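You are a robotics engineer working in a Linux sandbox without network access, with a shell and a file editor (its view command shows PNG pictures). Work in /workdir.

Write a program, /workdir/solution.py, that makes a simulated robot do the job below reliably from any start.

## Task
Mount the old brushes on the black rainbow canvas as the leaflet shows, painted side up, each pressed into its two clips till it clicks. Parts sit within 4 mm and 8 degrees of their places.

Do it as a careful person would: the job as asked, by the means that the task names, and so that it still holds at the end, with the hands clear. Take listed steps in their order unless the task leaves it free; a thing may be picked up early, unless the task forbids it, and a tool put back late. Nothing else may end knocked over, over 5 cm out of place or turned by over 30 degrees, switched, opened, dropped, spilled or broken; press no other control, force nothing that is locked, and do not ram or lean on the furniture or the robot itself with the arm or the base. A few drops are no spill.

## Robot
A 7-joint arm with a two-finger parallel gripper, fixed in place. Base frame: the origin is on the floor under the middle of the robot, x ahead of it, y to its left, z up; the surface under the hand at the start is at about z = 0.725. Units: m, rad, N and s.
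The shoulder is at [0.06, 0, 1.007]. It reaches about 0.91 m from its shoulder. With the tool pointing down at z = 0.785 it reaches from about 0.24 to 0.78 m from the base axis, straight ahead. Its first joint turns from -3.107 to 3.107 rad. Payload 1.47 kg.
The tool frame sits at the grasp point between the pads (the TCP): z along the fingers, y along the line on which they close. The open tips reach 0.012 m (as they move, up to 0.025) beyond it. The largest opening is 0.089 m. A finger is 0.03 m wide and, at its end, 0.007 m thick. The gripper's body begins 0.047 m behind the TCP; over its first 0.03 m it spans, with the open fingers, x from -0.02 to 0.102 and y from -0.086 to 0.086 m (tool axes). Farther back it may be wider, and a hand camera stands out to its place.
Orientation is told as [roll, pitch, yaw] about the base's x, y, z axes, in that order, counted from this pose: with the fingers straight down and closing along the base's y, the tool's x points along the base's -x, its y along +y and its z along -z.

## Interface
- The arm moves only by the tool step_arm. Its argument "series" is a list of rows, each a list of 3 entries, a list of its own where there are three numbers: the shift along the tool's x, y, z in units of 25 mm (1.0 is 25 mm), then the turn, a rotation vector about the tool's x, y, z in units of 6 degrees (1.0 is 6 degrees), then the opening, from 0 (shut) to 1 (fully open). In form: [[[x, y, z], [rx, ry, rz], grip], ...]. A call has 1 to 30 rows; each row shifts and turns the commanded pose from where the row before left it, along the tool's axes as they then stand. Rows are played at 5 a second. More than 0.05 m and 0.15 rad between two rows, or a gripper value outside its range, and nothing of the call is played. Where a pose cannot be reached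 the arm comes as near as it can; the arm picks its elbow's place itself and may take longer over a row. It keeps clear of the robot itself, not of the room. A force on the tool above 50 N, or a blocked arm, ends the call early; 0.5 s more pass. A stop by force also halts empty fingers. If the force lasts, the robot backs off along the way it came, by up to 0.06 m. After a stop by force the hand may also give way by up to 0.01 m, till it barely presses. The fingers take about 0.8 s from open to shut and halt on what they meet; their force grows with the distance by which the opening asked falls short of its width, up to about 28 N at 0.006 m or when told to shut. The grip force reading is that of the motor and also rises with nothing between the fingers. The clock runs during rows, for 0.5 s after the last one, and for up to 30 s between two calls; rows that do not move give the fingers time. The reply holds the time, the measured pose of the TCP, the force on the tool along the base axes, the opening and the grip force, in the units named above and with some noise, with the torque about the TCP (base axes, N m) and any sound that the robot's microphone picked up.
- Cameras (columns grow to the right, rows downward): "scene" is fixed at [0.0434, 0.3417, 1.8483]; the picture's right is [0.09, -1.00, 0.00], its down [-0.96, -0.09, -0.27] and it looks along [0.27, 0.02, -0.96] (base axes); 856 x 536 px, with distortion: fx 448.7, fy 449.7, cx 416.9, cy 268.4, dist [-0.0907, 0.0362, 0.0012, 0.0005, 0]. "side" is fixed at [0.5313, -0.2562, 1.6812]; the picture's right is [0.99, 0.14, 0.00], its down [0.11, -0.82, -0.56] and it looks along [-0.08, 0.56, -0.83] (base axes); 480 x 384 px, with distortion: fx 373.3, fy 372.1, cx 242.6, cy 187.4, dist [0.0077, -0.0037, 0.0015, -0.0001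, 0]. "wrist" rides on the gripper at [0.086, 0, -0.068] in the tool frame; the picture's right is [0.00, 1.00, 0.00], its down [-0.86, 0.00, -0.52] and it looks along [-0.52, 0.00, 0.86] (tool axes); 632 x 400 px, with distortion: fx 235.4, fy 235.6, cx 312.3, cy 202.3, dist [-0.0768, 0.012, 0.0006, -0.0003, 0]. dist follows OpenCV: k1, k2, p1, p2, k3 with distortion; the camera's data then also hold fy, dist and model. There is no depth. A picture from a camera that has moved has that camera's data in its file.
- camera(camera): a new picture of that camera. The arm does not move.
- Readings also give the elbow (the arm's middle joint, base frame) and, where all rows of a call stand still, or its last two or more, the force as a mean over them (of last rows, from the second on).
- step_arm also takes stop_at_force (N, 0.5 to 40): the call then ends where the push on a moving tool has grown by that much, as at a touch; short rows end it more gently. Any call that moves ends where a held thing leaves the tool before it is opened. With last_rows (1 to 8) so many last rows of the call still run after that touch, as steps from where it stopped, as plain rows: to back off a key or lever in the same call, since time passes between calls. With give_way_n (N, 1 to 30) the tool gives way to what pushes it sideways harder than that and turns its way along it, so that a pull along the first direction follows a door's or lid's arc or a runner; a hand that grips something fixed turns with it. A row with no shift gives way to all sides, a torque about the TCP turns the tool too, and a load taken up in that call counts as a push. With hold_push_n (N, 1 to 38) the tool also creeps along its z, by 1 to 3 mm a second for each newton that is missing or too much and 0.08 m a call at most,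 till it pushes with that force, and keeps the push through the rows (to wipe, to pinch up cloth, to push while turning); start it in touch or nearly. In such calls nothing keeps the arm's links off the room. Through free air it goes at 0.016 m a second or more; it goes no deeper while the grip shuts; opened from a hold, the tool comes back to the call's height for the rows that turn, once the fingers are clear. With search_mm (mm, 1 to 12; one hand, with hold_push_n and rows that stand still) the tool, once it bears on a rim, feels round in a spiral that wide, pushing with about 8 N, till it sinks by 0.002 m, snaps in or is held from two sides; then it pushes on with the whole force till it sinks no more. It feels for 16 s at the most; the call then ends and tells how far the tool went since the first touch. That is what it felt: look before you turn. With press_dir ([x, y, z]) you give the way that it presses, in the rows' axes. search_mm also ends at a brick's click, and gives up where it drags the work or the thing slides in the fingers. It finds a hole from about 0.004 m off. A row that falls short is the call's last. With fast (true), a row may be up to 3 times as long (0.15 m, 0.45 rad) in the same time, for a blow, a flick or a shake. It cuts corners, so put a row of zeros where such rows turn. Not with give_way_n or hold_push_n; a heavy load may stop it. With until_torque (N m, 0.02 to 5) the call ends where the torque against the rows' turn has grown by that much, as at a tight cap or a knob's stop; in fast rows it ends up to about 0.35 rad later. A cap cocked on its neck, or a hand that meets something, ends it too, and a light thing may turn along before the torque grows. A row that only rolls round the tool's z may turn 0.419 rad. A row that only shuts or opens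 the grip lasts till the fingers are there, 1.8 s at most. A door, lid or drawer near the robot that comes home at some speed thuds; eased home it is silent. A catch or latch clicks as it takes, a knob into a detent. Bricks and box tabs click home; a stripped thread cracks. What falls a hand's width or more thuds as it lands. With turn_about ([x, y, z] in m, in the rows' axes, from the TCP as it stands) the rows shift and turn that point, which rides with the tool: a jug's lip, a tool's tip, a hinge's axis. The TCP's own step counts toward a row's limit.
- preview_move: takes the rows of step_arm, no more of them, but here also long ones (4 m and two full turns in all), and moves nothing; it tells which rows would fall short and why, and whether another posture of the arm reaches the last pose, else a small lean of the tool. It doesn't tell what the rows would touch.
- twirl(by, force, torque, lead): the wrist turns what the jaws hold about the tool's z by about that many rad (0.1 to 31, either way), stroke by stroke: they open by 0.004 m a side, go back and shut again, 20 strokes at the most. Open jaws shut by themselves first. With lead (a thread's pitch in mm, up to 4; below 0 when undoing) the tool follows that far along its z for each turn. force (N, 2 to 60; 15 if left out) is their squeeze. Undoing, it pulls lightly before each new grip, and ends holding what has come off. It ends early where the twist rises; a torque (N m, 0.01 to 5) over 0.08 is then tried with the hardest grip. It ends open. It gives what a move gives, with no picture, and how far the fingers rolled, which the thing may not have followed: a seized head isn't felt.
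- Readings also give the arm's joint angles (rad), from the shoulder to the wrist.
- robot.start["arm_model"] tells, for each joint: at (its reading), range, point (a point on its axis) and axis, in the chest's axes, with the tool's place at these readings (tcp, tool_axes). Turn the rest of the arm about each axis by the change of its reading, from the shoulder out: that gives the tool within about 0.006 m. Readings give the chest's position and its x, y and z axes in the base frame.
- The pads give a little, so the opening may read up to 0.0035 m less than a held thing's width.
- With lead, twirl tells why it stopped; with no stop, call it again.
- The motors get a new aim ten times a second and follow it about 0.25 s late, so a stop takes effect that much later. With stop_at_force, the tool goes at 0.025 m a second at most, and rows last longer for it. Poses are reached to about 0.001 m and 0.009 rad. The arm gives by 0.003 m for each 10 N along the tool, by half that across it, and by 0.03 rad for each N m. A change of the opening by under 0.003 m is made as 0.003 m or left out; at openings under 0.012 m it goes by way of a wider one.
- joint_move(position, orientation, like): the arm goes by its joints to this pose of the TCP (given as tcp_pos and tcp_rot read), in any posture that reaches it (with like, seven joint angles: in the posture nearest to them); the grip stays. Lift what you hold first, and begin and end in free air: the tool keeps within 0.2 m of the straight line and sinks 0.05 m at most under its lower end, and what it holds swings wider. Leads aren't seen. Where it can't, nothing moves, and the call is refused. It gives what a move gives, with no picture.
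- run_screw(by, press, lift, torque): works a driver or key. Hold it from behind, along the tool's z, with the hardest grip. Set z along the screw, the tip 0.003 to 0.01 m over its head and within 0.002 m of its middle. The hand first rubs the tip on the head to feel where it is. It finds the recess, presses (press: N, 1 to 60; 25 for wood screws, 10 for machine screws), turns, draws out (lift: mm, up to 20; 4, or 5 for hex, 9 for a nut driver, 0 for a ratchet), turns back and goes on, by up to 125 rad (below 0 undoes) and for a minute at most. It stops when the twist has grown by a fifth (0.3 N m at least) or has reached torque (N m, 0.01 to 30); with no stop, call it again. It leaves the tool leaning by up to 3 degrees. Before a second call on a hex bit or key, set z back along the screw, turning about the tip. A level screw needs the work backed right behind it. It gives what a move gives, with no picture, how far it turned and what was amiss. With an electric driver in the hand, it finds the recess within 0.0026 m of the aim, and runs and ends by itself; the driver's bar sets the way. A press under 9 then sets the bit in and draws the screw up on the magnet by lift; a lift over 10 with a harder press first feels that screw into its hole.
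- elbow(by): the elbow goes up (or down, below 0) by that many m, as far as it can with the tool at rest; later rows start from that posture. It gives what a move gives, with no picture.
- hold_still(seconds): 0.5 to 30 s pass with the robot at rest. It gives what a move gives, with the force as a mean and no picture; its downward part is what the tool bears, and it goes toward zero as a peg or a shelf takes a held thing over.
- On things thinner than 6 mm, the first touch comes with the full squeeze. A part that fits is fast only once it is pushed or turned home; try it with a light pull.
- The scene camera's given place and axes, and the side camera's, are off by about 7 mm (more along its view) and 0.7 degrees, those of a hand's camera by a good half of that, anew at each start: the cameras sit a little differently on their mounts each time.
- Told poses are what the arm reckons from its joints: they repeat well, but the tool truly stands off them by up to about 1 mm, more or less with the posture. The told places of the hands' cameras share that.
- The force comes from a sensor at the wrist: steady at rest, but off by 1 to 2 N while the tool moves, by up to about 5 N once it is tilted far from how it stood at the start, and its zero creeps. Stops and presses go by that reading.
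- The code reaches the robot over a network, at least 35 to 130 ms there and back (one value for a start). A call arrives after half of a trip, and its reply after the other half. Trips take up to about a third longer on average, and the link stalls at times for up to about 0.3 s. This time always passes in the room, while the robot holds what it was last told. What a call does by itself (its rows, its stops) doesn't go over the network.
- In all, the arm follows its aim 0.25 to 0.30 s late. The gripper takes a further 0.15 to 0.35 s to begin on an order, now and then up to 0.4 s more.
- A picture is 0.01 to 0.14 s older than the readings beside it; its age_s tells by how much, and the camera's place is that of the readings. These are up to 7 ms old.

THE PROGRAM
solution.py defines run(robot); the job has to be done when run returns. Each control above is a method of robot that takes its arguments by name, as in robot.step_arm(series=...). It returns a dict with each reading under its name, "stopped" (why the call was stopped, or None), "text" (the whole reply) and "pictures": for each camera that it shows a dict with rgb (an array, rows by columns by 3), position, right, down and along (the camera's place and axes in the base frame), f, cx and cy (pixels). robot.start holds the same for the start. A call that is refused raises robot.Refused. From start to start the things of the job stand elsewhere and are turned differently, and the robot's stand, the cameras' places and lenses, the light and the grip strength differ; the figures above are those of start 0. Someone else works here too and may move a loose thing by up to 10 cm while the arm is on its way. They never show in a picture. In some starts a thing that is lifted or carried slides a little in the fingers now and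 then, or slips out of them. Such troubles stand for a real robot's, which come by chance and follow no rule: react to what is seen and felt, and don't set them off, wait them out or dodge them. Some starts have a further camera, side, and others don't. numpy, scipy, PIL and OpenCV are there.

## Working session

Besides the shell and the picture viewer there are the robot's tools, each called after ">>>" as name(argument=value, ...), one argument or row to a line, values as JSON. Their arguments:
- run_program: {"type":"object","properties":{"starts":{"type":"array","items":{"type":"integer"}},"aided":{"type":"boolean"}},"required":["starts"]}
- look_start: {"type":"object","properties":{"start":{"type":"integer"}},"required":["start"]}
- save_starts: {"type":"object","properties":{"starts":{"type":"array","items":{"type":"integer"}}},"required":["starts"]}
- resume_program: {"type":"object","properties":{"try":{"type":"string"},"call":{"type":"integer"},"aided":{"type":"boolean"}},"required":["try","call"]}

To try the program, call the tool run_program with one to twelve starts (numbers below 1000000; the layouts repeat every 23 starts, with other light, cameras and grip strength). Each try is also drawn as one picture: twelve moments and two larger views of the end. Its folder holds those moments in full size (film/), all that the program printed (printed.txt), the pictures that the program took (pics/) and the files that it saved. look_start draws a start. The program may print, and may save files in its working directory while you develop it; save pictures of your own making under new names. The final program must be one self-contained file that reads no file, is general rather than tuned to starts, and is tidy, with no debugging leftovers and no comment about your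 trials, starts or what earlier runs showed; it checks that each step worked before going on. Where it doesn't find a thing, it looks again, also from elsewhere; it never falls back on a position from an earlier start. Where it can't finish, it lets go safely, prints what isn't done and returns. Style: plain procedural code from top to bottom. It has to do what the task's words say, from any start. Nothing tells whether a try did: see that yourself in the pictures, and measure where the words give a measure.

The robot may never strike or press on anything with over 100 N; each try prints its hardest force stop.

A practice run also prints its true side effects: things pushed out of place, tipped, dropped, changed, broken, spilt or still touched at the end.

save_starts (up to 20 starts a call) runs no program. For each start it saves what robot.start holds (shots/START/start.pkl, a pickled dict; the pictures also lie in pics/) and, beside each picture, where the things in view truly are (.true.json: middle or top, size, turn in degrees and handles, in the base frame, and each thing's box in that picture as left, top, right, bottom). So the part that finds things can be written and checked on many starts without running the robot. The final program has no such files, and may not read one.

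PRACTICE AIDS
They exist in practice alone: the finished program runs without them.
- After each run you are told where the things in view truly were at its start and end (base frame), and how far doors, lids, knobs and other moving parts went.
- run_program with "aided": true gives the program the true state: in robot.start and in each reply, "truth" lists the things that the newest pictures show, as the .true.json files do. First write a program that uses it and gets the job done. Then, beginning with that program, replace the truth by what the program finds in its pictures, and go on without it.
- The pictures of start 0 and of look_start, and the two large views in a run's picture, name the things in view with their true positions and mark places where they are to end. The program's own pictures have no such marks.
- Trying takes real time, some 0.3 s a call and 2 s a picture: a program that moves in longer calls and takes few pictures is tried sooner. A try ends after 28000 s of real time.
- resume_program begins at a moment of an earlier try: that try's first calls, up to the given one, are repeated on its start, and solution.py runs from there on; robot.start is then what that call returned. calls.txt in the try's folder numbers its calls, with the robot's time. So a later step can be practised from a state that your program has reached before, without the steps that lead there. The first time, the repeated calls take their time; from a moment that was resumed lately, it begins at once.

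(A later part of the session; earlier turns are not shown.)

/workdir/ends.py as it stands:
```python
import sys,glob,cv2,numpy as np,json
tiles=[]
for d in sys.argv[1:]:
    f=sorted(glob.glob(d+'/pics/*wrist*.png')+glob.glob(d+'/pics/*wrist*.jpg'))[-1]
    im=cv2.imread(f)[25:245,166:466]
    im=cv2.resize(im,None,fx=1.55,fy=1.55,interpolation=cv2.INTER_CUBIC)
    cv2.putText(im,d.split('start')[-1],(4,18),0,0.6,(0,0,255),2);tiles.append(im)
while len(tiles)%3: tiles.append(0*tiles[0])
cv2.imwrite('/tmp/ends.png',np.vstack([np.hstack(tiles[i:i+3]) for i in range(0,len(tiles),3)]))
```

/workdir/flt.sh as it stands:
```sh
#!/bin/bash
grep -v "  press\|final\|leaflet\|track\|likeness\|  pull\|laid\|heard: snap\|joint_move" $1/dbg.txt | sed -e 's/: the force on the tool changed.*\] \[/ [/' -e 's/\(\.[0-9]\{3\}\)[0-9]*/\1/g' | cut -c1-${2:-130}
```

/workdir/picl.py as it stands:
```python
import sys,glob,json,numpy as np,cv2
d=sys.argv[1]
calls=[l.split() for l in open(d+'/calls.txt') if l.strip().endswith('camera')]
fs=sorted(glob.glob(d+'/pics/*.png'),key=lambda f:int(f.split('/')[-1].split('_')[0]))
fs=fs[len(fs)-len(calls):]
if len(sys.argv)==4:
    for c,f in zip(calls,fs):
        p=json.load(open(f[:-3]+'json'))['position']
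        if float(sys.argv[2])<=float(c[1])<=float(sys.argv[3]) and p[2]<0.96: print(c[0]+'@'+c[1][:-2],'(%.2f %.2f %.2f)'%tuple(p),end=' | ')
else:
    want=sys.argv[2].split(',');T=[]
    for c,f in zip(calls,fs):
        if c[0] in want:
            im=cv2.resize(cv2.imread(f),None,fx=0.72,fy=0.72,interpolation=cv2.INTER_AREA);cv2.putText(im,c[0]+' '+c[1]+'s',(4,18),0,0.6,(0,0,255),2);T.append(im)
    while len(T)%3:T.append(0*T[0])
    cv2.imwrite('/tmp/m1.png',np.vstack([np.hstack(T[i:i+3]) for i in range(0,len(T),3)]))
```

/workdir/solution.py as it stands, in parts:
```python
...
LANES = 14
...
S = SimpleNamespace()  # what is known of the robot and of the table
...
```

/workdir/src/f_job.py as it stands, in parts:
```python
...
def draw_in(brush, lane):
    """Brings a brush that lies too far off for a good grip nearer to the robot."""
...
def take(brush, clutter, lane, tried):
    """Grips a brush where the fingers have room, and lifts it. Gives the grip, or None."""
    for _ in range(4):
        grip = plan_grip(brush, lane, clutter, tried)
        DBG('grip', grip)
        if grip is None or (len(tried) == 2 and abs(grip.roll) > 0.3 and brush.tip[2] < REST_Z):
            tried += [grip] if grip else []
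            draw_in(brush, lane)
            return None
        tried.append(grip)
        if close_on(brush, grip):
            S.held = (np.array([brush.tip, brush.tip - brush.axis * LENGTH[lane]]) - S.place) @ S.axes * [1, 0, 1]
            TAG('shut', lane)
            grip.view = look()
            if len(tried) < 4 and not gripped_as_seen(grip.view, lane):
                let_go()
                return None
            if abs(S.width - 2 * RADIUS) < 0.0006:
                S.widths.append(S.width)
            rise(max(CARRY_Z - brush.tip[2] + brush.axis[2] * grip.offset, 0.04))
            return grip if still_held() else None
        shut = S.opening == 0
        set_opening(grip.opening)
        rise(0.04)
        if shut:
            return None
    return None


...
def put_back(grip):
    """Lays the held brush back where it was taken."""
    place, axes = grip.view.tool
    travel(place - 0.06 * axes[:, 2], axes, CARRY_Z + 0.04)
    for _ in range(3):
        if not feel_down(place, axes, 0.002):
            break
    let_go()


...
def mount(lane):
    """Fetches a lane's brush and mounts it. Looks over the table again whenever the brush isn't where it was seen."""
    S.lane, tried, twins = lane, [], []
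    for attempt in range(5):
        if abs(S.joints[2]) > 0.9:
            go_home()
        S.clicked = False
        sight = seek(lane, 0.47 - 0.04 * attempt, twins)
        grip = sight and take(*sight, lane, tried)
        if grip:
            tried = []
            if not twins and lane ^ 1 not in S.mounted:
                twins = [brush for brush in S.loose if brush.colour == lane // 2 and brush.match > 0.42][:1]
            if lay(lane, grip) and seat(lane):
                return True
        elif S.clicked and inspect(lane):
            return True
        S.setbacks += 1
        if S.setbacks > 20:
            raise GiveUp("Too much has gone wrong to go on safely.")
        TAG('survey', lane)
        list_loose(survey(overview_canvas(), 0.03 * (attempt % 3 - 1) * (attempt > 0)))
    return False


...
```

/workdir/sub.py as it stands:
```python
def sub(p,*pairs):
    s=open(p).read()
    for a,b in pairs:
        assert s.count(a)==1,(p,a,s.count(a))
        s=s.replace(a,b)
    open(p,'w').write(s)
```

```bash
cd /workdir && d=$(ls -d runs/*_start142 | tail -1); echo $d; cat $d/printed.txt; ./flt.sh $d 110 | awk '/BEFORE/{f=1} f' | grep -v "step_arm\|truth in hand\|as seen" | head -90
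```

```text
runs/040_start142
[223 770] BEFORE ((0.0), (6.938e-18))
[226 776] lane grip 0.0 0.0 -0.0 0.012 [ 0.41  -0.014 -0.1  ] [-0.438  0.52   0.806  2.143 -0.585  0.71   0.01
[227 778] regrip [ 0.  0. -0.] [0. 1. 0.]
[235 793] lane grip 0.0 1.0 -0.0 0.012 [ 0.065 -0.087 -0.5  ] [-0.684  0.691  1.101  2.115 -0.841  0.871 -1.38
[236 794] regrip [ 0.  1. -0.] [0.57 1.   0.  ]
[244 807] lane grip 0.0 1.0 -0.0 0.012 [-0.071  0.059 -0.1  ] [-0.667  0.667  1.075  2.117 -0.808  0.853 -1.40
[245 809] regrip [ 0.  1. -0.] [0.57 1.   0.  ]
[253 822] lane grip 0.0 1.0 -0.0 0.012 [-0.845  0.16   0.5  ] [-0.649  0.651  1.052  2.117 -0.785  0.84  -1.42
[254 823] regrip [ 0.  1. -0.] [0. 0. 0.]
[259 832] SPOIL True
[261 835]   truth in lane [-0.288 -0.08   1.   ] 0.0 1
[263 838]   truth in lane [-0.288 -0.08   1.   ] 0.0 1
[265 841]   truth in lane [-0.288 -0.08   1.   ] 0.0 1
[267 844]   truth in lane [-0.288 -0.08   1.   ] 0.0 1
[269 846]   truth in lane [-0.288 -0.08   1.   ] 0.0 1
[269 846] inspect 0.0 0.5 0.973 0.028
[277 856] pressed True 20.6 [ 0.  -0.2  0.5]
[277 856] RESULT 11 True
[281 864] side 0.892 0.064 0.107 err [-0.3 -0.5  0.2] z0.731 p-0.1 t0
[281 864] sweep in 0.0 0.8 0.142
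[284 872] behind [-0.876  0.256 -1.03 ] [ 1.4 -0.9  0. ] [ 0.234  1.464  0.068  0.658 -0.136  0.225  0.072]
[285 876] swept [-0.799  0.279 -0.858] [ 1.4 -0.7  0.2] [ 0.213  1.105  0.077  1.136 -0.136  0.424  0.079]
[288 880] MOVED flat pink brush [0.882, 0.221, 0.731] [0.806, 0.201, 0.731] -157.0 -168.0 ('survey', 8)
[300 899] loose 4:0.76/0.13
[304 914] side 0.864 0.105 0.133 err [-1.4 -0.3  0.3] z0.731 p0.0 t0
[306 916] hover 0.816 0.147 err [-1.1 -0.5  0. ] z0.731 p0.0 t0 0.978
[306 916] grip (offset=(0.083), aside=0, opening=0.017, blocked=(0.0), cost=(12.398), pitch=(0.0), roll=(0.209
[308 921] down short 0.968 low 0.417 err [-0.713  0.072 -0.969] [ 0.9 -0.3  1.5] [ 0.321  1.292 -0.168  0.681 
[310 923] shut 0.012 [-0.3  0.   4.7] [-0.359 -0.887  0.053]
[321 939]   truth in lane [0.2   0.693 1.   ] 0.0 1
[323 942]   truth in lane [0.2   0.693 1.   ] 0.0 1
[323 942] inspect -7.5 0.5 0.945 0.053
[323 942] BEFORE ((-0.130), (0.000))
[326 948] lane grip 0.0 0.0 -0.0 0.012 [ 0.161  0.028 -1.8  ] [ 0.382  0.295  0.129  2.276 -0.073  0.576 -0.18
[327 950] regrip [ 0.  0. -0.] [0. 1. 0.]
[335 966] lane grip 0.57 1.0 -0.0 0.012 [-0.488 -0.552 -0.076] [ 0.326  0.716  0.302  1.585 -0.264  1.45  -1.5
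[336 968] regrip [ 0.57  1.   -0.  ] [0. 1. 0.]
[344 980] lane grip 0.0 1.0 -0.0 0.012 [-0.022  0.303  0.4  ] [ 0.129  0.288  0.379  2.278 -0.18   0.597 -1.67
[345 981] regrip [ 0.  1. -0.] [0. 0. 0.]
[350 991] SPOIL True
[352 993]   truth in lane [ 0.249 -0.72   1.   ] 0.0 1
[354 996]   truth in lane [ 0.249 -0.72   1.   ] 0.0 1
[354 996] inspect -5.0 0.5 0.945 0.055
[364 1007] pressed True 26.5 [ 0.2  0.1 -0.3]
[364 1007] RESULT 8 True
[365 1009] cpu 60.955 pictures 82
```

```bash
cd /workdir && python - <<'E'
from sub import sub
sub('src/f_job.py',
('''        if grip is None or (len(tried) == 2 and abs(grip.roll) > 0.3 and brush.tip[2] < REST_Z):
            tried += [grip] if grip else []
            draw_in(brush, lane)
            return None
        tried.append(grip)
''','''        if grip:
            tried.append(grip)
        if grip is None or (len(tried) == 3 and abs(grip.roll) > 0.3 and brush.tip[2] < REST_Z):
            draw_in(brush, lane)
            return None
'''),
('''    for _ in range(3):
        for lane in range(LANES):
            if lane not in S.mounted and mount(lane):
                S.mounted.append(lane)
''','''    for first_round in (True, False, False):
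        failed = None
        for lane in range(LANES):
            # Turning a flat brush over takes an empty lane beside it, so the lane after a failed one waits a round.
            if lane in S.mounted or (first_round and failed == lane - 1):
                continue
            if mount(lane):
                S.mounted.append(lane)
            else:
                failed = lane
'''))
E
python clean.py && cp solution.py solution_041.py && rm -rf src_041 && cp -r src src_041 && grep -n "DBG\|TAG\|open(\|pickle" solution.py; python - <<'E'
import ast,re
s=open('/workdir/solution.py').read()
t=ast.parse(s)
fs=[n.name for n in t.body if isinstance(n,ast.FunctionDef)]
print('unused',[f for f in fs if len(re.findall(r'\b'+f+r'\b',s))<2])
E
```

```text
undefined set()
S set only set() S never set set()
1494 lines; longest 125 over 130: 0
unused ['run']
```

>>> run_program(
  starts=[150,151,152,153,154,155,156,157,159,160,165,170],
)

```text
start 150: the program ran to its end; ended at 667 s after 449 calls; force stops 0; side effects: none; picture: runs/041_start150/film.png
truly, at the start (base frame, m): black rainbow canvas middle [0.432, 0.263, 0.744], turned -47.0 degrees; flat green brush middle [0.111, 0.514, 0.749], turned 34.0 degrees; pointed green brush middle [0.189, 0.562, 0.749], turned 34.0 degrees; flat yellow brush middle [0.075, 0.485, 0.749], turned 34.0 degrees; pointed yellow brush middle [0.636, 0.007, 0.749], turned -139.0 degrees; pointed orange brush middle [0.835, 0.139, 0.74], turned 88.0 degrees; flat orange brush middle [0.263, 0.617, 0.749], turned 34.0 degrees; flat red brush middle [0.217, 0.592, 0.749], turned -152.0 degrees; pointed red brush middle [0.152, 0.535, 0.749], turned 34.0 degrees; flat pink brush middle [0.742, 0.096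, 0.749], turned -139.0 degrees; pointed pink brush middle [0.567, -0.053, 0.749], turned -139.0 degrees; pointed purple brush middle [0.714, 0.058, 0.749], turned -139.0 degrees; flat purple brush middle [0.675, 0.033, 0.749], turned -139.0 degrees; pointed blue brush middle [0.337, 0.665, 0.731], turned 48.0 degrees; flat blue brush middle [0.503, -0.067, 0.731], turned 42.0 degrees; brush rest middle [0.187, 0.566, 0.735], turned -56.0 degrees
truly, at the end (base frame, m): black rainbow canvas middle [0.434, 0.266, 0.744], turned -47.0 degrees; flat green brush middle [0.313, 0.394, 0.757], turned -47.0 degrees; pointed green brush middle [0.329, 0.372, 0.757], turned -46.0 degrees; flat yellow brush middle [0.347, 0.352, 0.757], turned -46.0 degrees; pointed yellow brush middle [0.357, 0.324, 0.757], turned -47.0 degrees; pointed orange brush middle [0.38, 0.309, 0.757], turned -47.0 degrees; flat orange brush middle [0.401, 0.291, 0.757], turned -47.0 degrees; flat red brush middle [0.424, 0.276, 0.757], turned -47.0 degrees; pointed red brush middle [0.44, 0.253, 0.757], turned -47.0 degrees; flat pink brush middle [0.453, 0.229, 0.757], turned -47.0 degrees; pointed pink brush middle [0.472, 0.21, 0.757], turned -46.0 degrees; pointed purple brush middle [0.502, 0.201, 0.757], turned -47.0 degrees; flat purple brush middle [0.512, 0.174, 0.757], turned -46.0 degrees; pointed blue brush middle [0.535, 0.158, 0.757], turned -46.0 degrees; flat blue brush middle [0.547, 0.132, 0.757], turned -47.0 degrees; brush picture leaflet middle [0.626, 0.445, 0.858], turned -49.0 degrees

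start 151: the program ran to its end; ended at 611 s after 436 calls; force stops 0; side effects: none; picture: runs/041_start151/film.png
truly, at the start (base frame, m): black rainbow canvas middle [0.412, 0.39, 0.744], turned -43.0 degrees; flat green brush middle [0.1, 0.569, 0.749], turned 46.0 degrees; pointed green brush middle [0.192, 0.332, 0.731], turned 38.0 degrees; flat yellow brush middle [0.07, 0.534, 0.749], turned 46.0 degrees; pointed yellow brush middle [0.63, 0.095, 0.749], turned -122.0 degrees; pointed orange brush middle [0.79, 0.266, 0.731], turned -143.0 degrees; flat orange brush middle [0.301, 0.783, 0.731], turned -136.0 degrees; flat red brush middle [0.199, 0.665, 0.749], turned 46.0 degrees; pointed red brush middle [0.137, 0.597, 0.749], turned 46.0 degrees; flat pink brush middle [0.705, 0.211, 0.749], turned -122.0 degrees; pointed pink brush middle [0.543, -0.026, 0.731], turned 68.0 degrees; pointed purple brush middle [0.69, 0.166, 0.749], turned -122.0 degrees; flat purple brush middle [0.66, 0.131, 0.749], turned -122.0 degrees; pointed blue brush middle [0.231, 0.739, 0.749], turned 27.0 degrees; flat blue brush middle [0.609, 0.054, 0.749], turned -122.0 degrees; brush rest middle [0.164, 0.635, 0.735], turned -44.0 degrees
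truly, at the end (base frame, m): black rainbow canvas middle [0.42, 0.38, 0.744], turned -42.0 degrees; flat green brush middle [0.291, 0.499, 0.757], turned -42.0 degrees; pointed green brush middle [0.308, 0.478, 0.757], turned -42.0 degrees; flat yellow brush middle [0.327, 0.459, 0.757], turned -42.0 degrees; pointed yellow brush middle [0.339, 0.432, 0.757], turned -42.0 degrees; pointed orange brush middle [0.364, 0.418, 0.757], turned -42.0 degrees; flat orange brush middle [0.386, 0.402, 0.757], turned -42.0 degrees; flat red brush middle [0.41, 0.389, 0.757], turned -42.0 degrees; pointed red brush middle [0.427, 0.368, 0.757], turned -42.0 degrees; flat pink brush middle [0.443, 0.345, 0.757], turned -42.0 degrees; pointed pink brush middle [0.463, 0.327, 0.757], turned -43.0 degrees; pointed purple brush middle [0.493, 0.32, 0.757], turned -42.0 degrees; flat purple brush middle [0.506, 0.293, 0.757], turned -42.0 degrees; pointed blue brush middle [0.529, 0.279, 0.757], turned -43.0 degrees; flat blue brush middle [0.544, 0.255, 0.757], turned -42.0 degrees

start 152: the program ran to its end; ended at 572 s after 411 calls; force stops 0; side effects: none; picture: runs/041_start152/film.png
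truly, at the start (base frame, m): black rainbow canvas middle [0.491, -0.015, 0.744], turned -90.0 degrees; flat green brush middle [0.306, 0.037, 0.731], turned 4.0 degrees; pointed green brush middle [0.509, 0.355, 0.749], turned -15.0 degrees; flat yellow brush middle [0.385, 0.423, 0.749], turned 0.0 degrees; pointed yellow brush middle [0.449, -0.421, 0.742], turned -5.0 degrees; pointed orange brush middle [0.619, -0.423, 0.742], turned 175.0 degrees; flat orange brush middle [0.599, 0.335, 0.749], turned -15.0 degrees; flat red brush middle [0.553, 0.344, 0.749], turned -15.0 degrees; pointed red brush middle [0.474, 0.457, 0.741], turned -16.0 degrees; flat pink brush middle [0.579, -0.34, 0.749], turned -180.0 degrees; pointed pink brush middle [0.349, -0.338, 0.749], turned -180.0 degrees; pointed purple brush middle [0.509, -0.345, 0.749], turned -7.0 degrees; flat purple brush middle [0.726, -0.343, 0.731], turned -157.0 degrees; pointed blue brush middle [0.683, 0.304, 0.731], turned -29.0 degrees; flat blue brush middle [0.395, -0.342, 0.749], turned -180.0 degrees; brush picture leaflet middle [0.76, -0.016, 0.858], turned -88.0 degrees
truly, at the end (base frame, m): black rainbow canvas middle [0.49, -0.025, 0.744], turned -90.0 degrees; flat green brush middle [0.492, 0.15, 0.757], turned -90.0 degrees; pointed green brush middle [0.488, 0.123, 0.757], turned -90.0 degrees; flat yellow brush middle [0.486, 0.096, 0.757], turned -90.0 degrees; pointed yellow brush middle [0.474, 0.069, 0.757], turned -91.0 degrees; pointed orange brush middle [0.481, 0.042, 0.757], turned -91.0 degrees; flat orange brush middle [0.484, 0.015, 0.757], turned -90.0 degrees; flat red brush middle [0.49, -0.012, 0.757], turned -91.0 degrees; pointed red brush middle [0.485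, -0.039, 0.757], turned -90.0 degrees; flat pink brush middle [0.479, -0.066, 0.757], turned -90.0 degrees; pointed pink brush middle [0.479, -0.093, 0.757], turned -90.0 degrees; pointed purple brush middle [0.494, -0.12, 0.757], turned -90.0 degrees; flat purple brush middle [0.483, -0.147, 0.757], turned -90.0 degrees; pointed blue brush middle [0.488, -0.174, 0.757], turned -90.0 degrees; flat blue brush middle [0.48, -0.201, 0.757], turned -90.0 degrees; brush picture leaflet middle [0.76, -0.016, 0.858], turned -88.0 degrees

start 153: the program ran to its end; ended at 632 s after 436 calls; force stops 0; side effects: none; picture: runs/041_start153/film.png
truly, at the start (base frame, m): black rainbow canvas middle [0.37, 0.338, 0.744], turned -46.0 degrees; flat green brush middle [0.035, 0.515, 0.749], turned 51.0 degrees; pointed green brush middle [0.24, 0.731, 0.731], turned 30.0 degrees; flat yellow brush middle [0.008, 0.477, 0.749], turned 51.0 degrees; pointed yellow brush middle [0.563, 0.089, 0.749], turned -135.0 degrees; pointed orange brush middle [0.763, 0.281, 0.734], turned -33.0 degrees; flat orange brush middle [0.152, 0.656, 0.749], turned 51.0 degrees; flat red brush middle [0.125, 0.619, 0.749], turned 51.0 degrees; pointed red brush middle [0.069, 0.546, 0.749], turned 51.0 degrees; flat pink brush middle [0.783, 0.187, 0.731], turned 132.0 degrees; pointed pink brush middle [0.498, 0.024, 0.749], turned -135.0 degrees; pointed purple brush middle [0.638, 0.144, 0.749], turned -135.0 degrees; flat purple brush middle [0.6, 0.117, 0.749], turned -135.0 degrees; pointed blue brush middle [0.181, 0.692, 0.749], turned 51.0 degrees; flat blue brush middle [0.533, 0.054, 0.749], turned -135.0 degrees; brush rest middle [0.605, 0.113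, 0.735], turned -45.0 degrees
truly, at the end (base frame, m): black rainbow canvas middle [0.374, 0.342, 0.744], turned -45.0 degrees; flat green brush middle [0.251, 0.467, 0.757], turned -45.0 degrees; pointed green brush middle [0.267, 0.445, 0.757], turned -45.0 degrees; flat yellow brush middle [0.285, 0.425, 0.757], turned -45.0 degrees; pointed yellow brush middle [0.296, 0.398, 0.757], turned -45.0 degrees; pointed orange brush middle [0.32, 0.383, 0.757], turned -45.0 degrees; flat orange brush middle [0.341, 0.366, 0.757], turned -45.0 degrees; flat red brush middle [0.364, 0.352, 0.757], turned -45.0 degrees; pointed red brush middle [0.38, 0.329, 0.757], turned -46.0 degrees; flat pink brush middle [0.395, 0.306, 0.757], turned -45.0 degrees; pointed pink brush middle [0.414, 0.287, 0.757], turned -45.0 degrees; pointed purple brush middle [0.444, 0.278, 0.757], turned -45.0 degrees; flat purple brush middle [0.455, 0.252, 0.757], turned -45.0 degrees; pointed blue brush middle [0.478, 0.236, 0.757], turned -45.0 degrees; flat blue brush middle [0.491, 0.211, 0.757], turned -45.0 degrees; brush picture leaflet middle [0.54, 0.519, 0.858], turned -45.0 degrees

start 154: the program ran to its end; ended at 1324 s after 736 calls; force stops 0; side effects: none; picture: runs/041_start154/film.png
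truly, at the start (base frame, m): black rainbow canvas middle [0.43, 0.249, 0.744], turned -44.0 degrees; flat green brush middle [0.15, 0.473, 0.749], turned 54.0 degrees; pointed green brush middle [0.208, 0.544, 0.749], turned 54.0 degrees; flat yellow brush middle [0.126, 0.433, 0.749], turned 54.0 degrees; pointed yellow brush middle [0.504, -0.081, 0.731], turned 51.0 degrees; pointed orange brush middle [0.835, 0.176, 0.731], turned -135.0 degrees; flat orange brush middle [0.26, 0.621, 0.749], turned 54.0 degrees; flat red brush middle [0.235, 0.582, 0.749], turned 54.0 degrees; pointed red brush middle [0.183, 0.506, 0.749], turned 54.0 degrees; flat pink brush middle [0.721, 0.083, 0.749], turned -133.0 degrees; pointed pink brush middle [0.563, -0.083, 0.749], turned -133.0 degrees; pointed purple brush middle [0.827, 0.122, 0.731], turned 46.0 degrees; flat purple brush middle [0.661, 0.014, 0.749], turned -133.0 degrees; pointed blue brush middle [0.334, 0.708, 0.735], turned -123.0 degrees; flat blue brush middle [0.659, -0.088, 0.743], turned -141.0 degrees; brush picture leaflet middle [0.602, 0.453, 0.858], turned -49.0 degrees
truly, at the end (base frame, m): black rainbow canvas middle [0.444, 0.248, 0.744], turned -44.0 degrees; flat green brush middle [0.319, 0.371, 0.757], turned -44.0 degrees; pointed green brush middle [0.335, 0.349, 0.757], turned -44.0 degrees; flat yellow brush middle [0.354, 0.329, 0.757], turned -44.0 degrees; pointed yellow brush middle [0.365, 0.302, 0.757], turned -44.0 degrees; pointed orange brush middle [0.918, 0.155, 0.731], turned -139.0 degrees; flat orange brush middle [0.41, 0.271, 0.757], turned -45.0 degrees; flat red brush middle [0.434, 0.257, 0.757], turned -45.0 degrees; pointed red brush middle [0.45, 0.235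, 0.757], turned -44.0 degrees; flat pink brush middle [0.465, 0.211, 0.757], turned -44.0 degrees; pointed pink brush middle [0.484, 0.192, 0.757], turned -44.0 degrees; pointed purple brush middle [0.514, 0.184, 0.757], turned -44.0 degrees; flat purple brush middle [0.526, 0.158, 0.757], turned -44.0 degrees; pointed blue brush middle [0.549, 0.143, 0.757], turned -44.0 degrees; flat blue brush middle [0.562, 0.118, 0.757], turned -44.0 degrees; brush picture leaflet middle [0.602, 0.453, 0.858], turned -49.0 degrees
Not done: the pointed orange brush is not in its clips.

start 155: the program ran to its end; ended at 701 s after 471 calls; force stops 0; side effects: none; picture: runs/041_start155/film.png
truly, at the start (base frame, m): black rainbow canvas middle [0.455, 0.038, 0.744], turned -90.0 degrees; flat green brush middle [0.412, 0.355, 0.749], turned 7.0 degrees; pointed green brush middle [0.504, 0.362, 0.749], turned 7.0 degrees; flat yellow brush middle [0.464, 0.38, 0.749], turned 2.0 degrees; pointed yellow brush middle [0.264, -0.183, 0.731], turned -180.0 degrees; pointed orange brush middle [0.689, -0.389, 0.731], turned -81.0 degrees; flat orange brush middle [0.653, 0.465, 0.731], turned 62.0 degrees; flat red brush middle [0.529, 0.441, 0.742], turned 7.0 degrees; pointed red brush middle [0.265, 0.215, 0.731], turned 175.0 degrees; flat pink brush middle [0.71, -0.281, 0.731], turned -112.0 degrees; pointed pink brush middle [0.344, -0.283, 0.749], turned 172.0 degrees; pointed purple brush middle [0.524, -0.323, 0.749], turned 172.0 degrees; flat purple brush middle [0.48, -0.309, 0.749], turned 172.0 degrees; pointed blue brush middle [0.733, 0.355, 0.735], turned 86.0 degrees; flat blue brush middle [0.389, -0.294, 0.749], turned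 172.0 degrees; brush rest middle [0.479, -0.315, 0.735], turned -98.0 degrees
truly, at the end (base frame, m): black rainbow canvas middle [0.457, 0.024, 0.744], turned -91.0 degrees; flat green brush middle [0.459, 0.2, 0.757], turned -91.0 degrees; pointed green brush middle [0.455, 0.173, 0.757], turned -90.0 degrees; flat yellow brush middle [0.454, 0.146, 0.757], turned -90.0 degrees; pointed yellow brush middle [0.441, 0.119, 0.757], turned -90.0 degrees; pointed orange brush middle [0.448, 0.092, 0.757], turned -91.0 degrees; flat orange brush middle [0.45, 0.065, 0.757], turned -90.0 degrees; flat red brush middle [0.457, 0.038, 0.757], turned -90.0 degrees; pointed red brush middle [0.452, 0.011, 0.757], turned -90.0 degrees; flat pink brush middle [0.445, -0.016, 0.757], turned -90.0 degrees; pointed pink brush middle [0.445, -0.043, 0.757], turned -91.0 degrees; pointed purple brush middle [0.46, -0.07, 0.757], turned -91.0 degrees; flat purple brush middle [0.449, -0.097, 0.757], turned -90.0 degrees; pointed blue brush middle [0.454, -0.124, 0.757], turned -91.0 degrees; flat blue brush middle [0.446, -0.151, 0.757], turned -90.0 degrees; brush picture leaflet middle [0.708, 0.069, 0.858], turned -92.0 degrees

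start 156: the program ran to its end; ended at 717 s after 467 calls; force stops 0; side effects: none; picture: runs/041_start156/film.png
truly, at the start (base frame, m): black rainbow canvas middle [0.443, 0.133, 0.744], turned -87.0 degrees; flat green brush middle [0.399, 0.518, 0.743], turned 11.0 degrees; pointed green brush middle [0.459, 0.465, 0.749], turned 8.0 degrees; flat yellow brush middle [0.305, 0.489, 0.747], turned 15.0 degrees; pointed yellow brush middle [0.255, -0.028, 0.731], turned 175.0 degrees; pointed orange brush middle [0.67, -0.193, 0.735], turned 77.0 degrees; flat orange brush middle [0.55, 0.48, 0.749], turned 8.0 degrees; flat red brush middle [0.505, 0.472, 0.749], turned 8.0 degrees; pointed red brush middle [0.252, 0.263, 0.731], turned 8.0 degrees; flat pink brush middle [0.648, -0.283, 0.739], turned -122.0 degrees; pointed pink brush middle [0.322, -0.196, 0.749], turned 177.0 degrees; pointed purple brush middle [0.504, -0.22, 0.749], turned 177.0 degrees; flat purple brush middle [0.418, -0.214, 0.749], turned 0.0 degrees; pointed blue brush middle [0.674, 0.53, 0.731], turned 73.0 degrees; flat blue brush middle [0.367, -0.203, 0.749], turned 177.0 degrees; brush picture leaflet middle [0.701, 0.092, 0.858], turned -90.0 degrees
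truly, at the end (base frame, m): black rainbow canvas middle [0.444, 0.134, 0.744], turned -86.0 degrees; flat green brush middle [0.433, 0.309, 0.757], turned -87.0 degrees; pointed green brush middle [0.431, 0.282, 0.757], turned -86.0 degrees; flat yellow brush middle [0.432, 0.255, 0.757], turned -87.0 degrees; pointed yellow brush middle [0.421, 0.227, 0.757], turned -86.0 degrees; pointed orange brush middle [0.43, 0.201, 0.757], turned -86.0 degrees; flat orange brush middle [0.434, 0.174, 0.757], turned -86.0 degrees; flat red brush middle [0.442, 0.147, 0.757], turned -86.0 degrees; pointed red brush middle [0.44, 0.12, 0.757], turned -86.0 degrees; flat pink brush middle [0.435, 0.093, 0.757], turned -86.0 degrees; pointed pink brush middle [0.437, 0.066, 0.757], turned -86.0 degrees; pointed purple brush middle [0.454, 0.04, 0.757], turned -86.0 degrees; flat purple brush middle [0.445, 0.012, 0.757], turned -86.0 degrees; pointed blue brush middle [0.452, -0.015, 0.757], turned -87.0 degrees; flat blue brush middle [0.445, -0.042, 0.757], turned -86.0 degrees; brush picture leaflet middle [0.701, 0.092, 0.858], turned -90.0 degrees

start 157: the program ran to its end; ended at 582 s after 415 calls; force stops 0; side effects: none; picture: runs/041_start157/film.png
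truly, at the start (base frame, m): black rainbow canvas middle [0.533, 0.029, 0.744], turned -89.0 degrees; flat green brush middle [0.45, 0.415, 0.749], turned -13.0 degrees; pointed green brush middle [0.539, 0.391, 0.749], turned -13.0 degrees; flat yellow brush middle [0.395, 0.49, 0.743], turned 11.0 degrees; pointed yellow brush middle [0.494, -0.288, 0.749], turned 180.0 degrees; pointed orange brush middle [0.678, -0.293, 0.749], turned 180.0 degrees; flat orange brush middle [0.765, 0.363, 0.731], turned -51.0 degrees; flat red brush middle [0.584, 0.381, 0.749], turned -13.0 degrees; pointed red brush middle [0.494, 0.399, 0.749], turned -13.0 degrees; flat pink brush middle [0.632, -0.292, 0.749], turned 180.0 degrees; pointed pink brush middle [0.346, -0.169, 0.731], turned 1.0 degrees; pointed purple brush middle [0.586, -0.302, 0.749], turned 180.0 degrees; flat purple brush middle [0.742, -0.313, 0.731], turned -166.0 degrees; pointed blue brush middle [0.675, 0.365, 0.749], turned -13.0 degrees; flat blue brush middle [0.448, -0.292, 0.749], turned 180.0 degrees; brush rest middle [0.54, -0.3, 0.735], turned -90.0 degrees
truly, at the end (base frame, m): black rainbow canvas middle [0.54, 0.03, 0.744], turned -88.0 degrees; flat green brush middle [0.534, 0.206, 0.757], turned -88.0 degrees; pointed green brush middle [0.531, 0.178, 0.757], turned -88.0 degrees; flat yellow brush middle [0.531, 0.151, 0.757], turned -88.0 degrees; pointed yellow brush middle [0.52, 0.124, 0.757], turned -88.0 degrees; pointed orange brush middle [0.528, 0.097, 0.757], turned -88.0 degrees; flat orange brush middle [0.532, 0.07, 0.757], turned -88.0 degrees; flat red brush middle [0.539, 0.044, 0.757], turned -88.0 degrees; pointed red brush middle [0.536, 0.017, 0.757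], turned -88.0 degrees; flat pink brush middle [0.53, -0.011, 0.757], turned -88.0 degrees; pointed pink brush middle [0.531, -0.038, 0.757], turned -88.0 degrees; pointed purple brush middle [0.548, -0.064, 0.757], turned -88.0 degrees; flat purple brush middle [0.538, -0.092, 0.757], turned -88.0 degrees; pointed blue brush middle [0.544, -0.118, 0.757], turned -88.0 degrees; flat blue brush middle [0.537, -0.146, 0.757], turned -88.0 degrees; brush picture leaflet middle [0.821, 0.032, 0.858], turned -90.0 degrees

start 159: the program ran to its end; ended at 662 s after 449 calls; force stops 0; side effects: none; picture: runs/041_start159/film.png
truly, at the start (base frame, m): black rainbow canvas middle [0.443, 0.043, 0.744], turned -89.0 degrees; flat green brush middle [0.348, 0.377, 0.749], turned 4.0 degrees; pointed green brush middle [0.44, 0.379, 0.749], turned 4.0 degrees; flat yellow brush middle [0.302, 0.37, 0.749], turned 4.0 degrees; pointed yellow brush middle [0.392, -0.381, 0.742], turned 175.0 degrees; pointed orange brush middle [0.583, -0.303, 0.749], turned 179.0 degrees; flat orange brush middle [0.678, 0.377, 0.731], turned -30.0 degrees; flat red brush middle [0.501, 0.482, 0.739], turned 7.0 degrees; pointed red brush middle [0.396, 0.401, 0.749], turned 11.0 degrees; flat pink brush middle [0.673, -0.285, 0.731], turned 153.0 degrees; pointed pink brush middle [0.26, -0.315, 0.731], turned -3.0 degrees; pointed purple brush middle [0.529, -0.3, 0.75], turned 3.0 degrees; flat purple brush middle [0.445, -0.302, 0.749], turned 179.0 degrees; pointed blue brush middle [0.577, 0.393, 0.749], turned 4.0 degrees; flat blue brush middle [0.353, -0.298, 0.749], turned 179.0 degrees; brush rest middle [0.444, -0.308, 0.735], turned -91.0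 degrees
truly, at the end (base frame, m): black rainbow canvas middle [0.44, 0.043, 0.744], turned -88.0 degrees; flat green brush middle [0.433, 0.218, 0.757], turned -88.0 degrees; pointed green brush middle [0.43, 0.191, 0.757], turned -88.0 degrees; flat yellow brush middle [0.43, 0.164, 0.757], turned -88.0 degrees; pointed yellow brush middle [0.419, 0.137, 0.757], turned -88.0 degrees; pointed orange brush middle [0.427, 0.11, 0.757], turned -88.0 degrees; flat orange brush middle [0.431, 0.083, 0.757], turned -88.0 degrees; flat red brush middle [0.438, 0.056, 0.757], turned -88.0 degrees; pointed red brush middle [0.435, 0.029, 0.757], turned -88.0 degrees; flat pink brush middle [0.43, 0.002, 0.757], turned -88.0 degrees; pointed pink brush middle [0.431, -0.025, 0.757], turned -88.0 degrees; pointed purple brush middle [0.447, -0.052, 0.757], turned -88.0 degrees; flat purple brush middle [0.437, -0.079, 0.757], turned -88.0 degrees; pointed blue brush middle [0.444, -0.106, 0.757], turned -88.0 degrees; flat blue brush middle [0.436, -0.133, 0.757], turned -88.0 degrees; brush picture leaflet middle [0.699, 0.033, 0.858], turned -93.0 degrees

start 160: the program ran to its end; ended at 662 s after 454 calls; force stops 0; side effects: none; picture: runs/041_start160/film.png
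truly, at the start (base frame, m): black rainbow canvas middle [0.435, 0.035, 0.744], turned -90.0 degrees; flat green brush middle [0.339, 0.438, 0.747], turned -162.0 degrees; pointed green brush middle [0.448, 0.409, 0.749], turned 7.0 degrees; flat yellow brush middle [0.26, 0.349, 0.731], turned 2.0 degrees; pointed yellow brush middle [0.409, -0.286, 0.749], turned -174.0 degrees; pointed orange brush middle [0.586, -0.223, 0.743], turned 3.0 degrees; flat orange brush middle [0.582, 0.453, 0.749], turned 9.0 degrees; flat red brush middle [0.494, 0.416, 0.749], turned 7.0 degrees; pointed red brush middle [0.403, 0.402, 0.749], turned 7.0 degrees; flat pink brush middle [0.532, -0.292, 0.749], turned 180.0 degrees; pointed pink brush middle [0.302, -0.288, 0.749], turned 180.0 degrees; pointed purple brush middle [0.486, -0.302, 0.749], turned 180.0 degrees; flat purple brush middle [0.639, -0.323, 0.731], turned -8.0 degrees; pointed blue brush middle [0.655, 0.364, 0.731], turned -169.0 degrees; flat blue brush middle [0.263, -0.352, 0.731], turned 178.0 degrees; brush rest middle [0.448, 0.414, 0.735], turned -83.0 degrees
truly, at the end (base frame, m): black rainbow canvas middle [0.44, 0.038, 0.744], turned -89.0 degrees; flat green brush middle [0.438, 0.213, 0.757], turned -89.0 degrees; pointed green brush middle [0.434, 0.186, 0.757], turned -89.0 degrees; flat yellow brush middle [0.433, 0.159, 0.757], turned -89.0 degrees; pointed yellow brush middle [0.422, 0.132, 0.757], turned -89.0 degrees; pointed orange brush middle [0.429, 0.105, 0.757], turned -89.0 degrees; flat orange brush middle [0.432, 0.078, 0.757], turned -89.0 degrees; flat red brush middle [0.439, 0.051, 0.757], turned -89.0 degrees; pointed red brush middle [0.435, 0.025, 0.757],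 turned -89.0 degrees; flat pink brush middle [0.429, -0.003, 0.757], turned -90.0 degrees; pointed pink brush middle [0.43, -0.03, 0.757], turned -89.0 degrees; pointed purple brush middle [0.445, -0.057, 0.757], turned -89.0 degrees; flat purple brush middle [0.435, -0.084, 0.757], turned -90.0 degrees; pointed blue brush middle [0.44, -0.111, 0.757], turned -89.0 degrees; flat blue brush middle [0.433, -0.138, 0.757], turned -89.0 degrees; brush picture leaflet middle [0.719, 0.035, 0.858], turned -90.0 degrees

start 165: the program ran to its end; ended at 867 s after 548 calls; force stops 0; side effects: none; picture: runs/041_start165/film.png
truly, at the start (base frame, m): black rainbow canvas middle [0.431, 0.256, 0.744], turned -47.0 degrees; flat green brush middle [0.138, 0.458, 0.749], turned 45.0 degrees; pointed green brush middle [0.206, 0.52, 0.749], turned 45.0 degrees; flat yellow brush middle [0.062, 0.451, 0.745], turned 44.0 degrees; pointed yellow brush middle [0.639, -0.011, 0.749], turned -139.0 degrees; pointed orange brush middle [0.782, 0.106, 0.749], turned -139.0 degrees; flat orange brush middle [0.269, 0.587, 0.749], turned 45.0 degrees; flat red brush middle [0.238, 0.553, 0.749], turned 45.0 degrees; pointed red brush middle [0.175, 0.486, 0.749], turned 45.0 degrees; flat pink brush middle [0.856, 0.144, 0.731], turned -150.0 degrees; pointed pink brush middle [0.535, -0.09, 0.731], turned 33.0 degrees; pointed purple brush middle [0.718, 0.039, 0.749], turned -139.0 degrees; flat purple brush middle [0.678, 0.015, 0.749], turned -139.0 degrees; pointed blue brush middle [0.328, 0.709, 0.731], turned -65.0 degrees; flat blue brush middle [0.64, -0.082, 0.746], turned 44.0 degrees; brush rest middle [0.203, 0.523, 0.735], turned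 -45.0 degrees
truly, at the end (base frame, m): black rainbow canvas middle [0.44, 0.244, 0.744], turned -47.0 degrees; flat green brush middle [0.321, 0.374, 0.757], turned -47.0 degrees; pointed green brush middle [0.337, 0.351, 0.757], turned -47.0 degrees; flat yellow brush middle [0.354, 0.331, 0.757], turned -48.0 degrees; pointed yellow brush middle [0.364, 0.303, 0.757], turned -47.0 degrees; pointed orange brush middle [0.387, 0.287, 0.757], turned -48.0 degrees; flat orange brush middle [0.407, 0.27, 0.757], turned -47.0 degrees; flat red brush middle [0.43, 0.254, 0.757], turned -47.0 degrees; pointed red brush middle [0.445, 0.231, 0.757], turned -47.0 degrees; flat pink brush middle [0.459, 0.207, 0.757], turned -47.0 degrees; pointed pink brush middle [0.477, 0.187, 0.757], turned -47.0 degrees; pointed purple brush middle [0.507, 0.178, 0.757], turned -47.0 degrees; flat purple brush middle [0.517, 0.15, 0.757], turned -47.0 degrees; pointed blue brush middle [0.539, 0.134, 0.757], turned -47.0 degrees; flat blue brush middle [0.552, 0.109, 0.757], turned -48.0 degrees; brush picture leaflet middle [0.599, 0.463, 0.858], turned -44.0 degrees

start 170: the program ran to its end; ended at 637 s after 434 calls; force stops 0; side effects: none; picture: runs/041_start170/film.png
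truly, at the start (base frame, m): black rainbow canvas middle [0.435, -0.115, 0.744], turned -90.0 degrees; flat green brush middle [0.339, 0.253, 0.749], turned -2.0 degrees; pointed green brush middle [0.431, 0.245, 0.749], turned -2.0 degrees; flat yellow brush middle [0.264, 0.266, 0.731], turned 177.0 degrees; pointed yellow brush middle [0.45, -0.445, 0.75], turned 175.0 degrees; pointed orange brush middle [0.674, -0.527, 0.731], turned 157.0 degrees; flat orange brush middle [0.523, 0.246, 0.749], turned -2.0 degrees; flat red brush middle [0.654, 0.239, 0.731], turned -22.0 degrees; pointed red brush middle [0.474, 0.288, 0.747], turned 0.0 degrees; flat pink brush middle [0.587, -0.488, 0.749], turned 171.0 degrees; pointed pink brush middle [0.36, -0.447, 0.749], turned 171.0 degrees; pointed purple brush middle [0.54, -0.491, 0.749], turned 171.0 degrees; flat purple brush middle [0.495, -0.476, 0.749], turned 171.0 degrees; pointed blue brush middle [0.569, 0.245, 0.749], turned -2.0 degrees; flat blue brush middle [0.405, -0.459, 0.749], turned 171.0 degrees; brush picture leaflet middle [0.712, -0.156, 0.858], turned -88.0 degrees
truly, at the end (base frame, m): black rainbow canvas middle [0.435, -0.111, 0.744], turned -90.0 degrees; flat green brush middle [0.436, 0.064, 0.757], turned -90.0 degrees; pointed green brush middle [0.432, 0.037, 0.757], turned -90.0 degrees; flat yellow brush middle [0.43, 0.01, 0.757], turned -90.0 degrees; pointed yellow brush middle [0.418, -0.017, 0.757], turned -90.0 degrees; pointed orange brush middle [0.425, -0.044, 0.757], turned -90.0 degrees; flat orange brush middle [0.428, -0.071, 0.757], turned -90.0 degrees; flat red brush middle [0.434, -0.098, 0.757], turned -90.0 degrees; pointed red brush middle [0.43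, -0.125, 0.757], turned -90.0 degrees; flat pink brush middle [0.423, -0.152, 0.757], turned -90.0 degrees; pointed pink brush middle [0.423, -0.179, 0.757], turned -90.0 degrees; pointed purple brush middle [0.438, -0.206, 0.757], turned -90.0 degrees; flat purple brush middle [0.427, -0.233, 0.757], turned -90.0 degrees; pointed blue brush middle [0.432, -0.26, 0.757], turned -90.0 degrees; flat blue brush middle [0.424, -0.287, 0.757], turned -90.0 degrees; brush picture leaflet middle [0.712, -0.156, 0.858], turned -88.0 degrees
```

```bash
cd /workdir && python ends.py runs/041_start* ; python picl.py runs/041_start154 180 520
```

```text
109@181 (0.50 0.05 0.90) | 111@183 (0.44 -0.02 0.88) | 115@191 (0.43 -0.02 0.82) | 118@197 (0.44 0.38 0.91) | 125@206 (0.34 0.46 0.88) | 127@209 (0.52 0.28 0.88) | 136@221 (0.82 0.05 0.90) | 138@223 (0.84 0.14 0.88) | 141@232 (0.14 0.59 0.92) | 143@234 (0.18 0.69 0.88) | 159@274 (0.85 0.01 0.90) | 162@283 (0.14 0.59 0.92) | 164@285 (0.18 0.69 0.88) | 182@333 (0.85 0.01 0.90) | 185@343 (0.14 0.59 0.92) | 187@345 (0.18 0.69 0.88) | 203@383 (0.85 0.01 0.90) | 205@391 (0.13 0.59 0.92) | 207@392 (0.18 0.69 0.88) | 223@433 (0.85 0.01 0.90) | 225@440 (0.14 0.59 0.92) | 227@442 (0.18 0.69 0.88) | 243@485 (0.11 0.55 0.92) | 245@487 (0.16 0.64 0.89) | 249@493 (0.16 0.64 0.84) | 252@499 (0.50 0.33 0.91) | 259@508 (0.41 0.42 0.88) | 261@511 (0.59 0.24 0.88) | 
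```

View /tmp/ends.png

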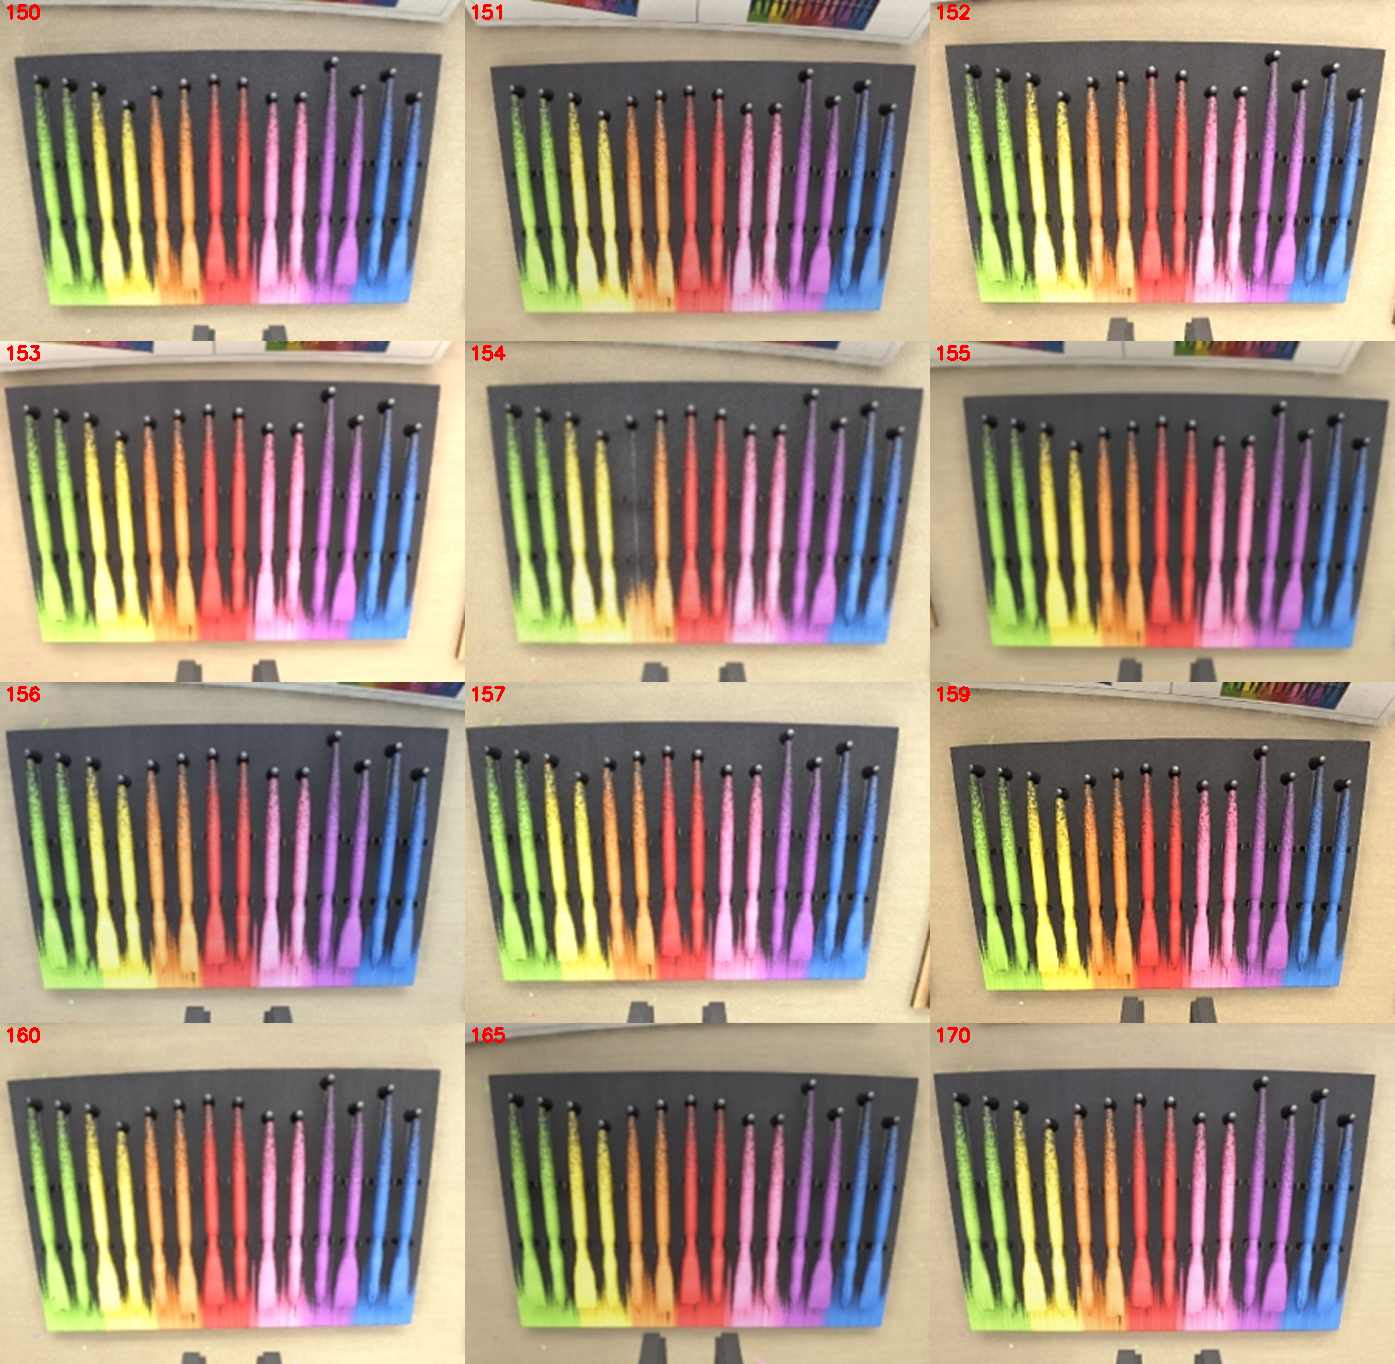

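View /workdir/runs/041_start154/film.png

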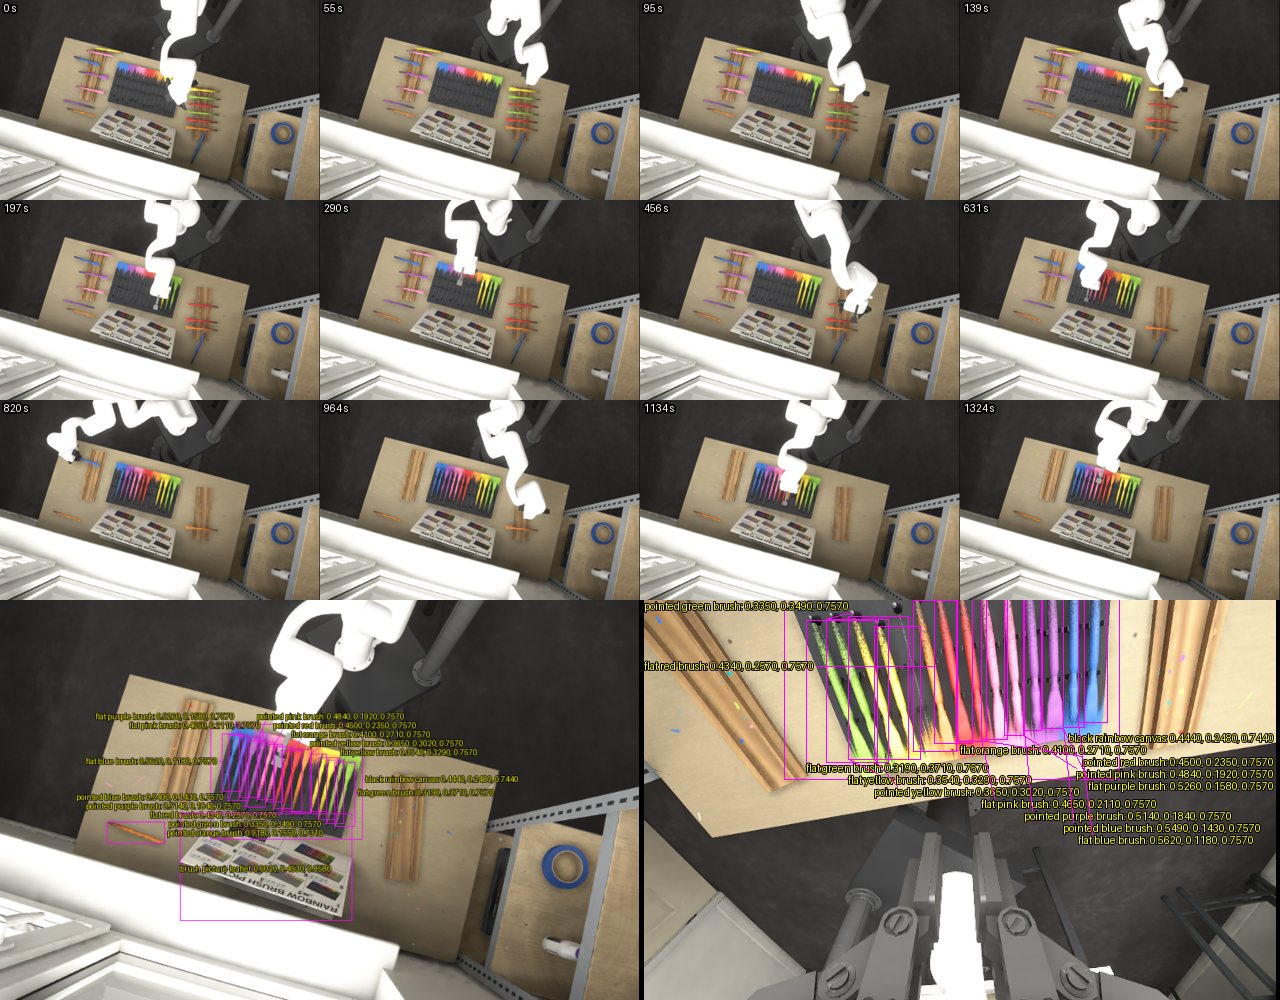

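```bash
cd /workdir && python picl.py runs/041_start154 136,138,159; sed -n 134,162p runs/041_start154/calls.txt | tr '\n' ';'
```

```text
134 217.3 s step_arm;135 221.0 s step_arm;136 221.1 s camera;137 223.3 s step_arm;138 223.4 s camera;139 230.6 s step_arm;140 232.0 s step_arm;141 232.2 s camera;142 234.0 s step_arm;143 234.1 s camera;144 238.5 s step_arm;145 238.6 s camera;146 241.7 s step_arm;147 241.8 s camera;148 245.6 s step_arm;149 245.7 s camera;150 247.8 s step_arm;151 247.9 s camera;152 253.0 s step_arm;153 253.2 s camera;154 255.0 s step_arm;155 255.1 s camera;156 259.0 s step_arm;157 259.1 s camera;158 274.8 s step_arm;159 274.9 s camera;160 282.6 s step_arm;161 283.5 s step_arm;162 283.6 s camera;
```

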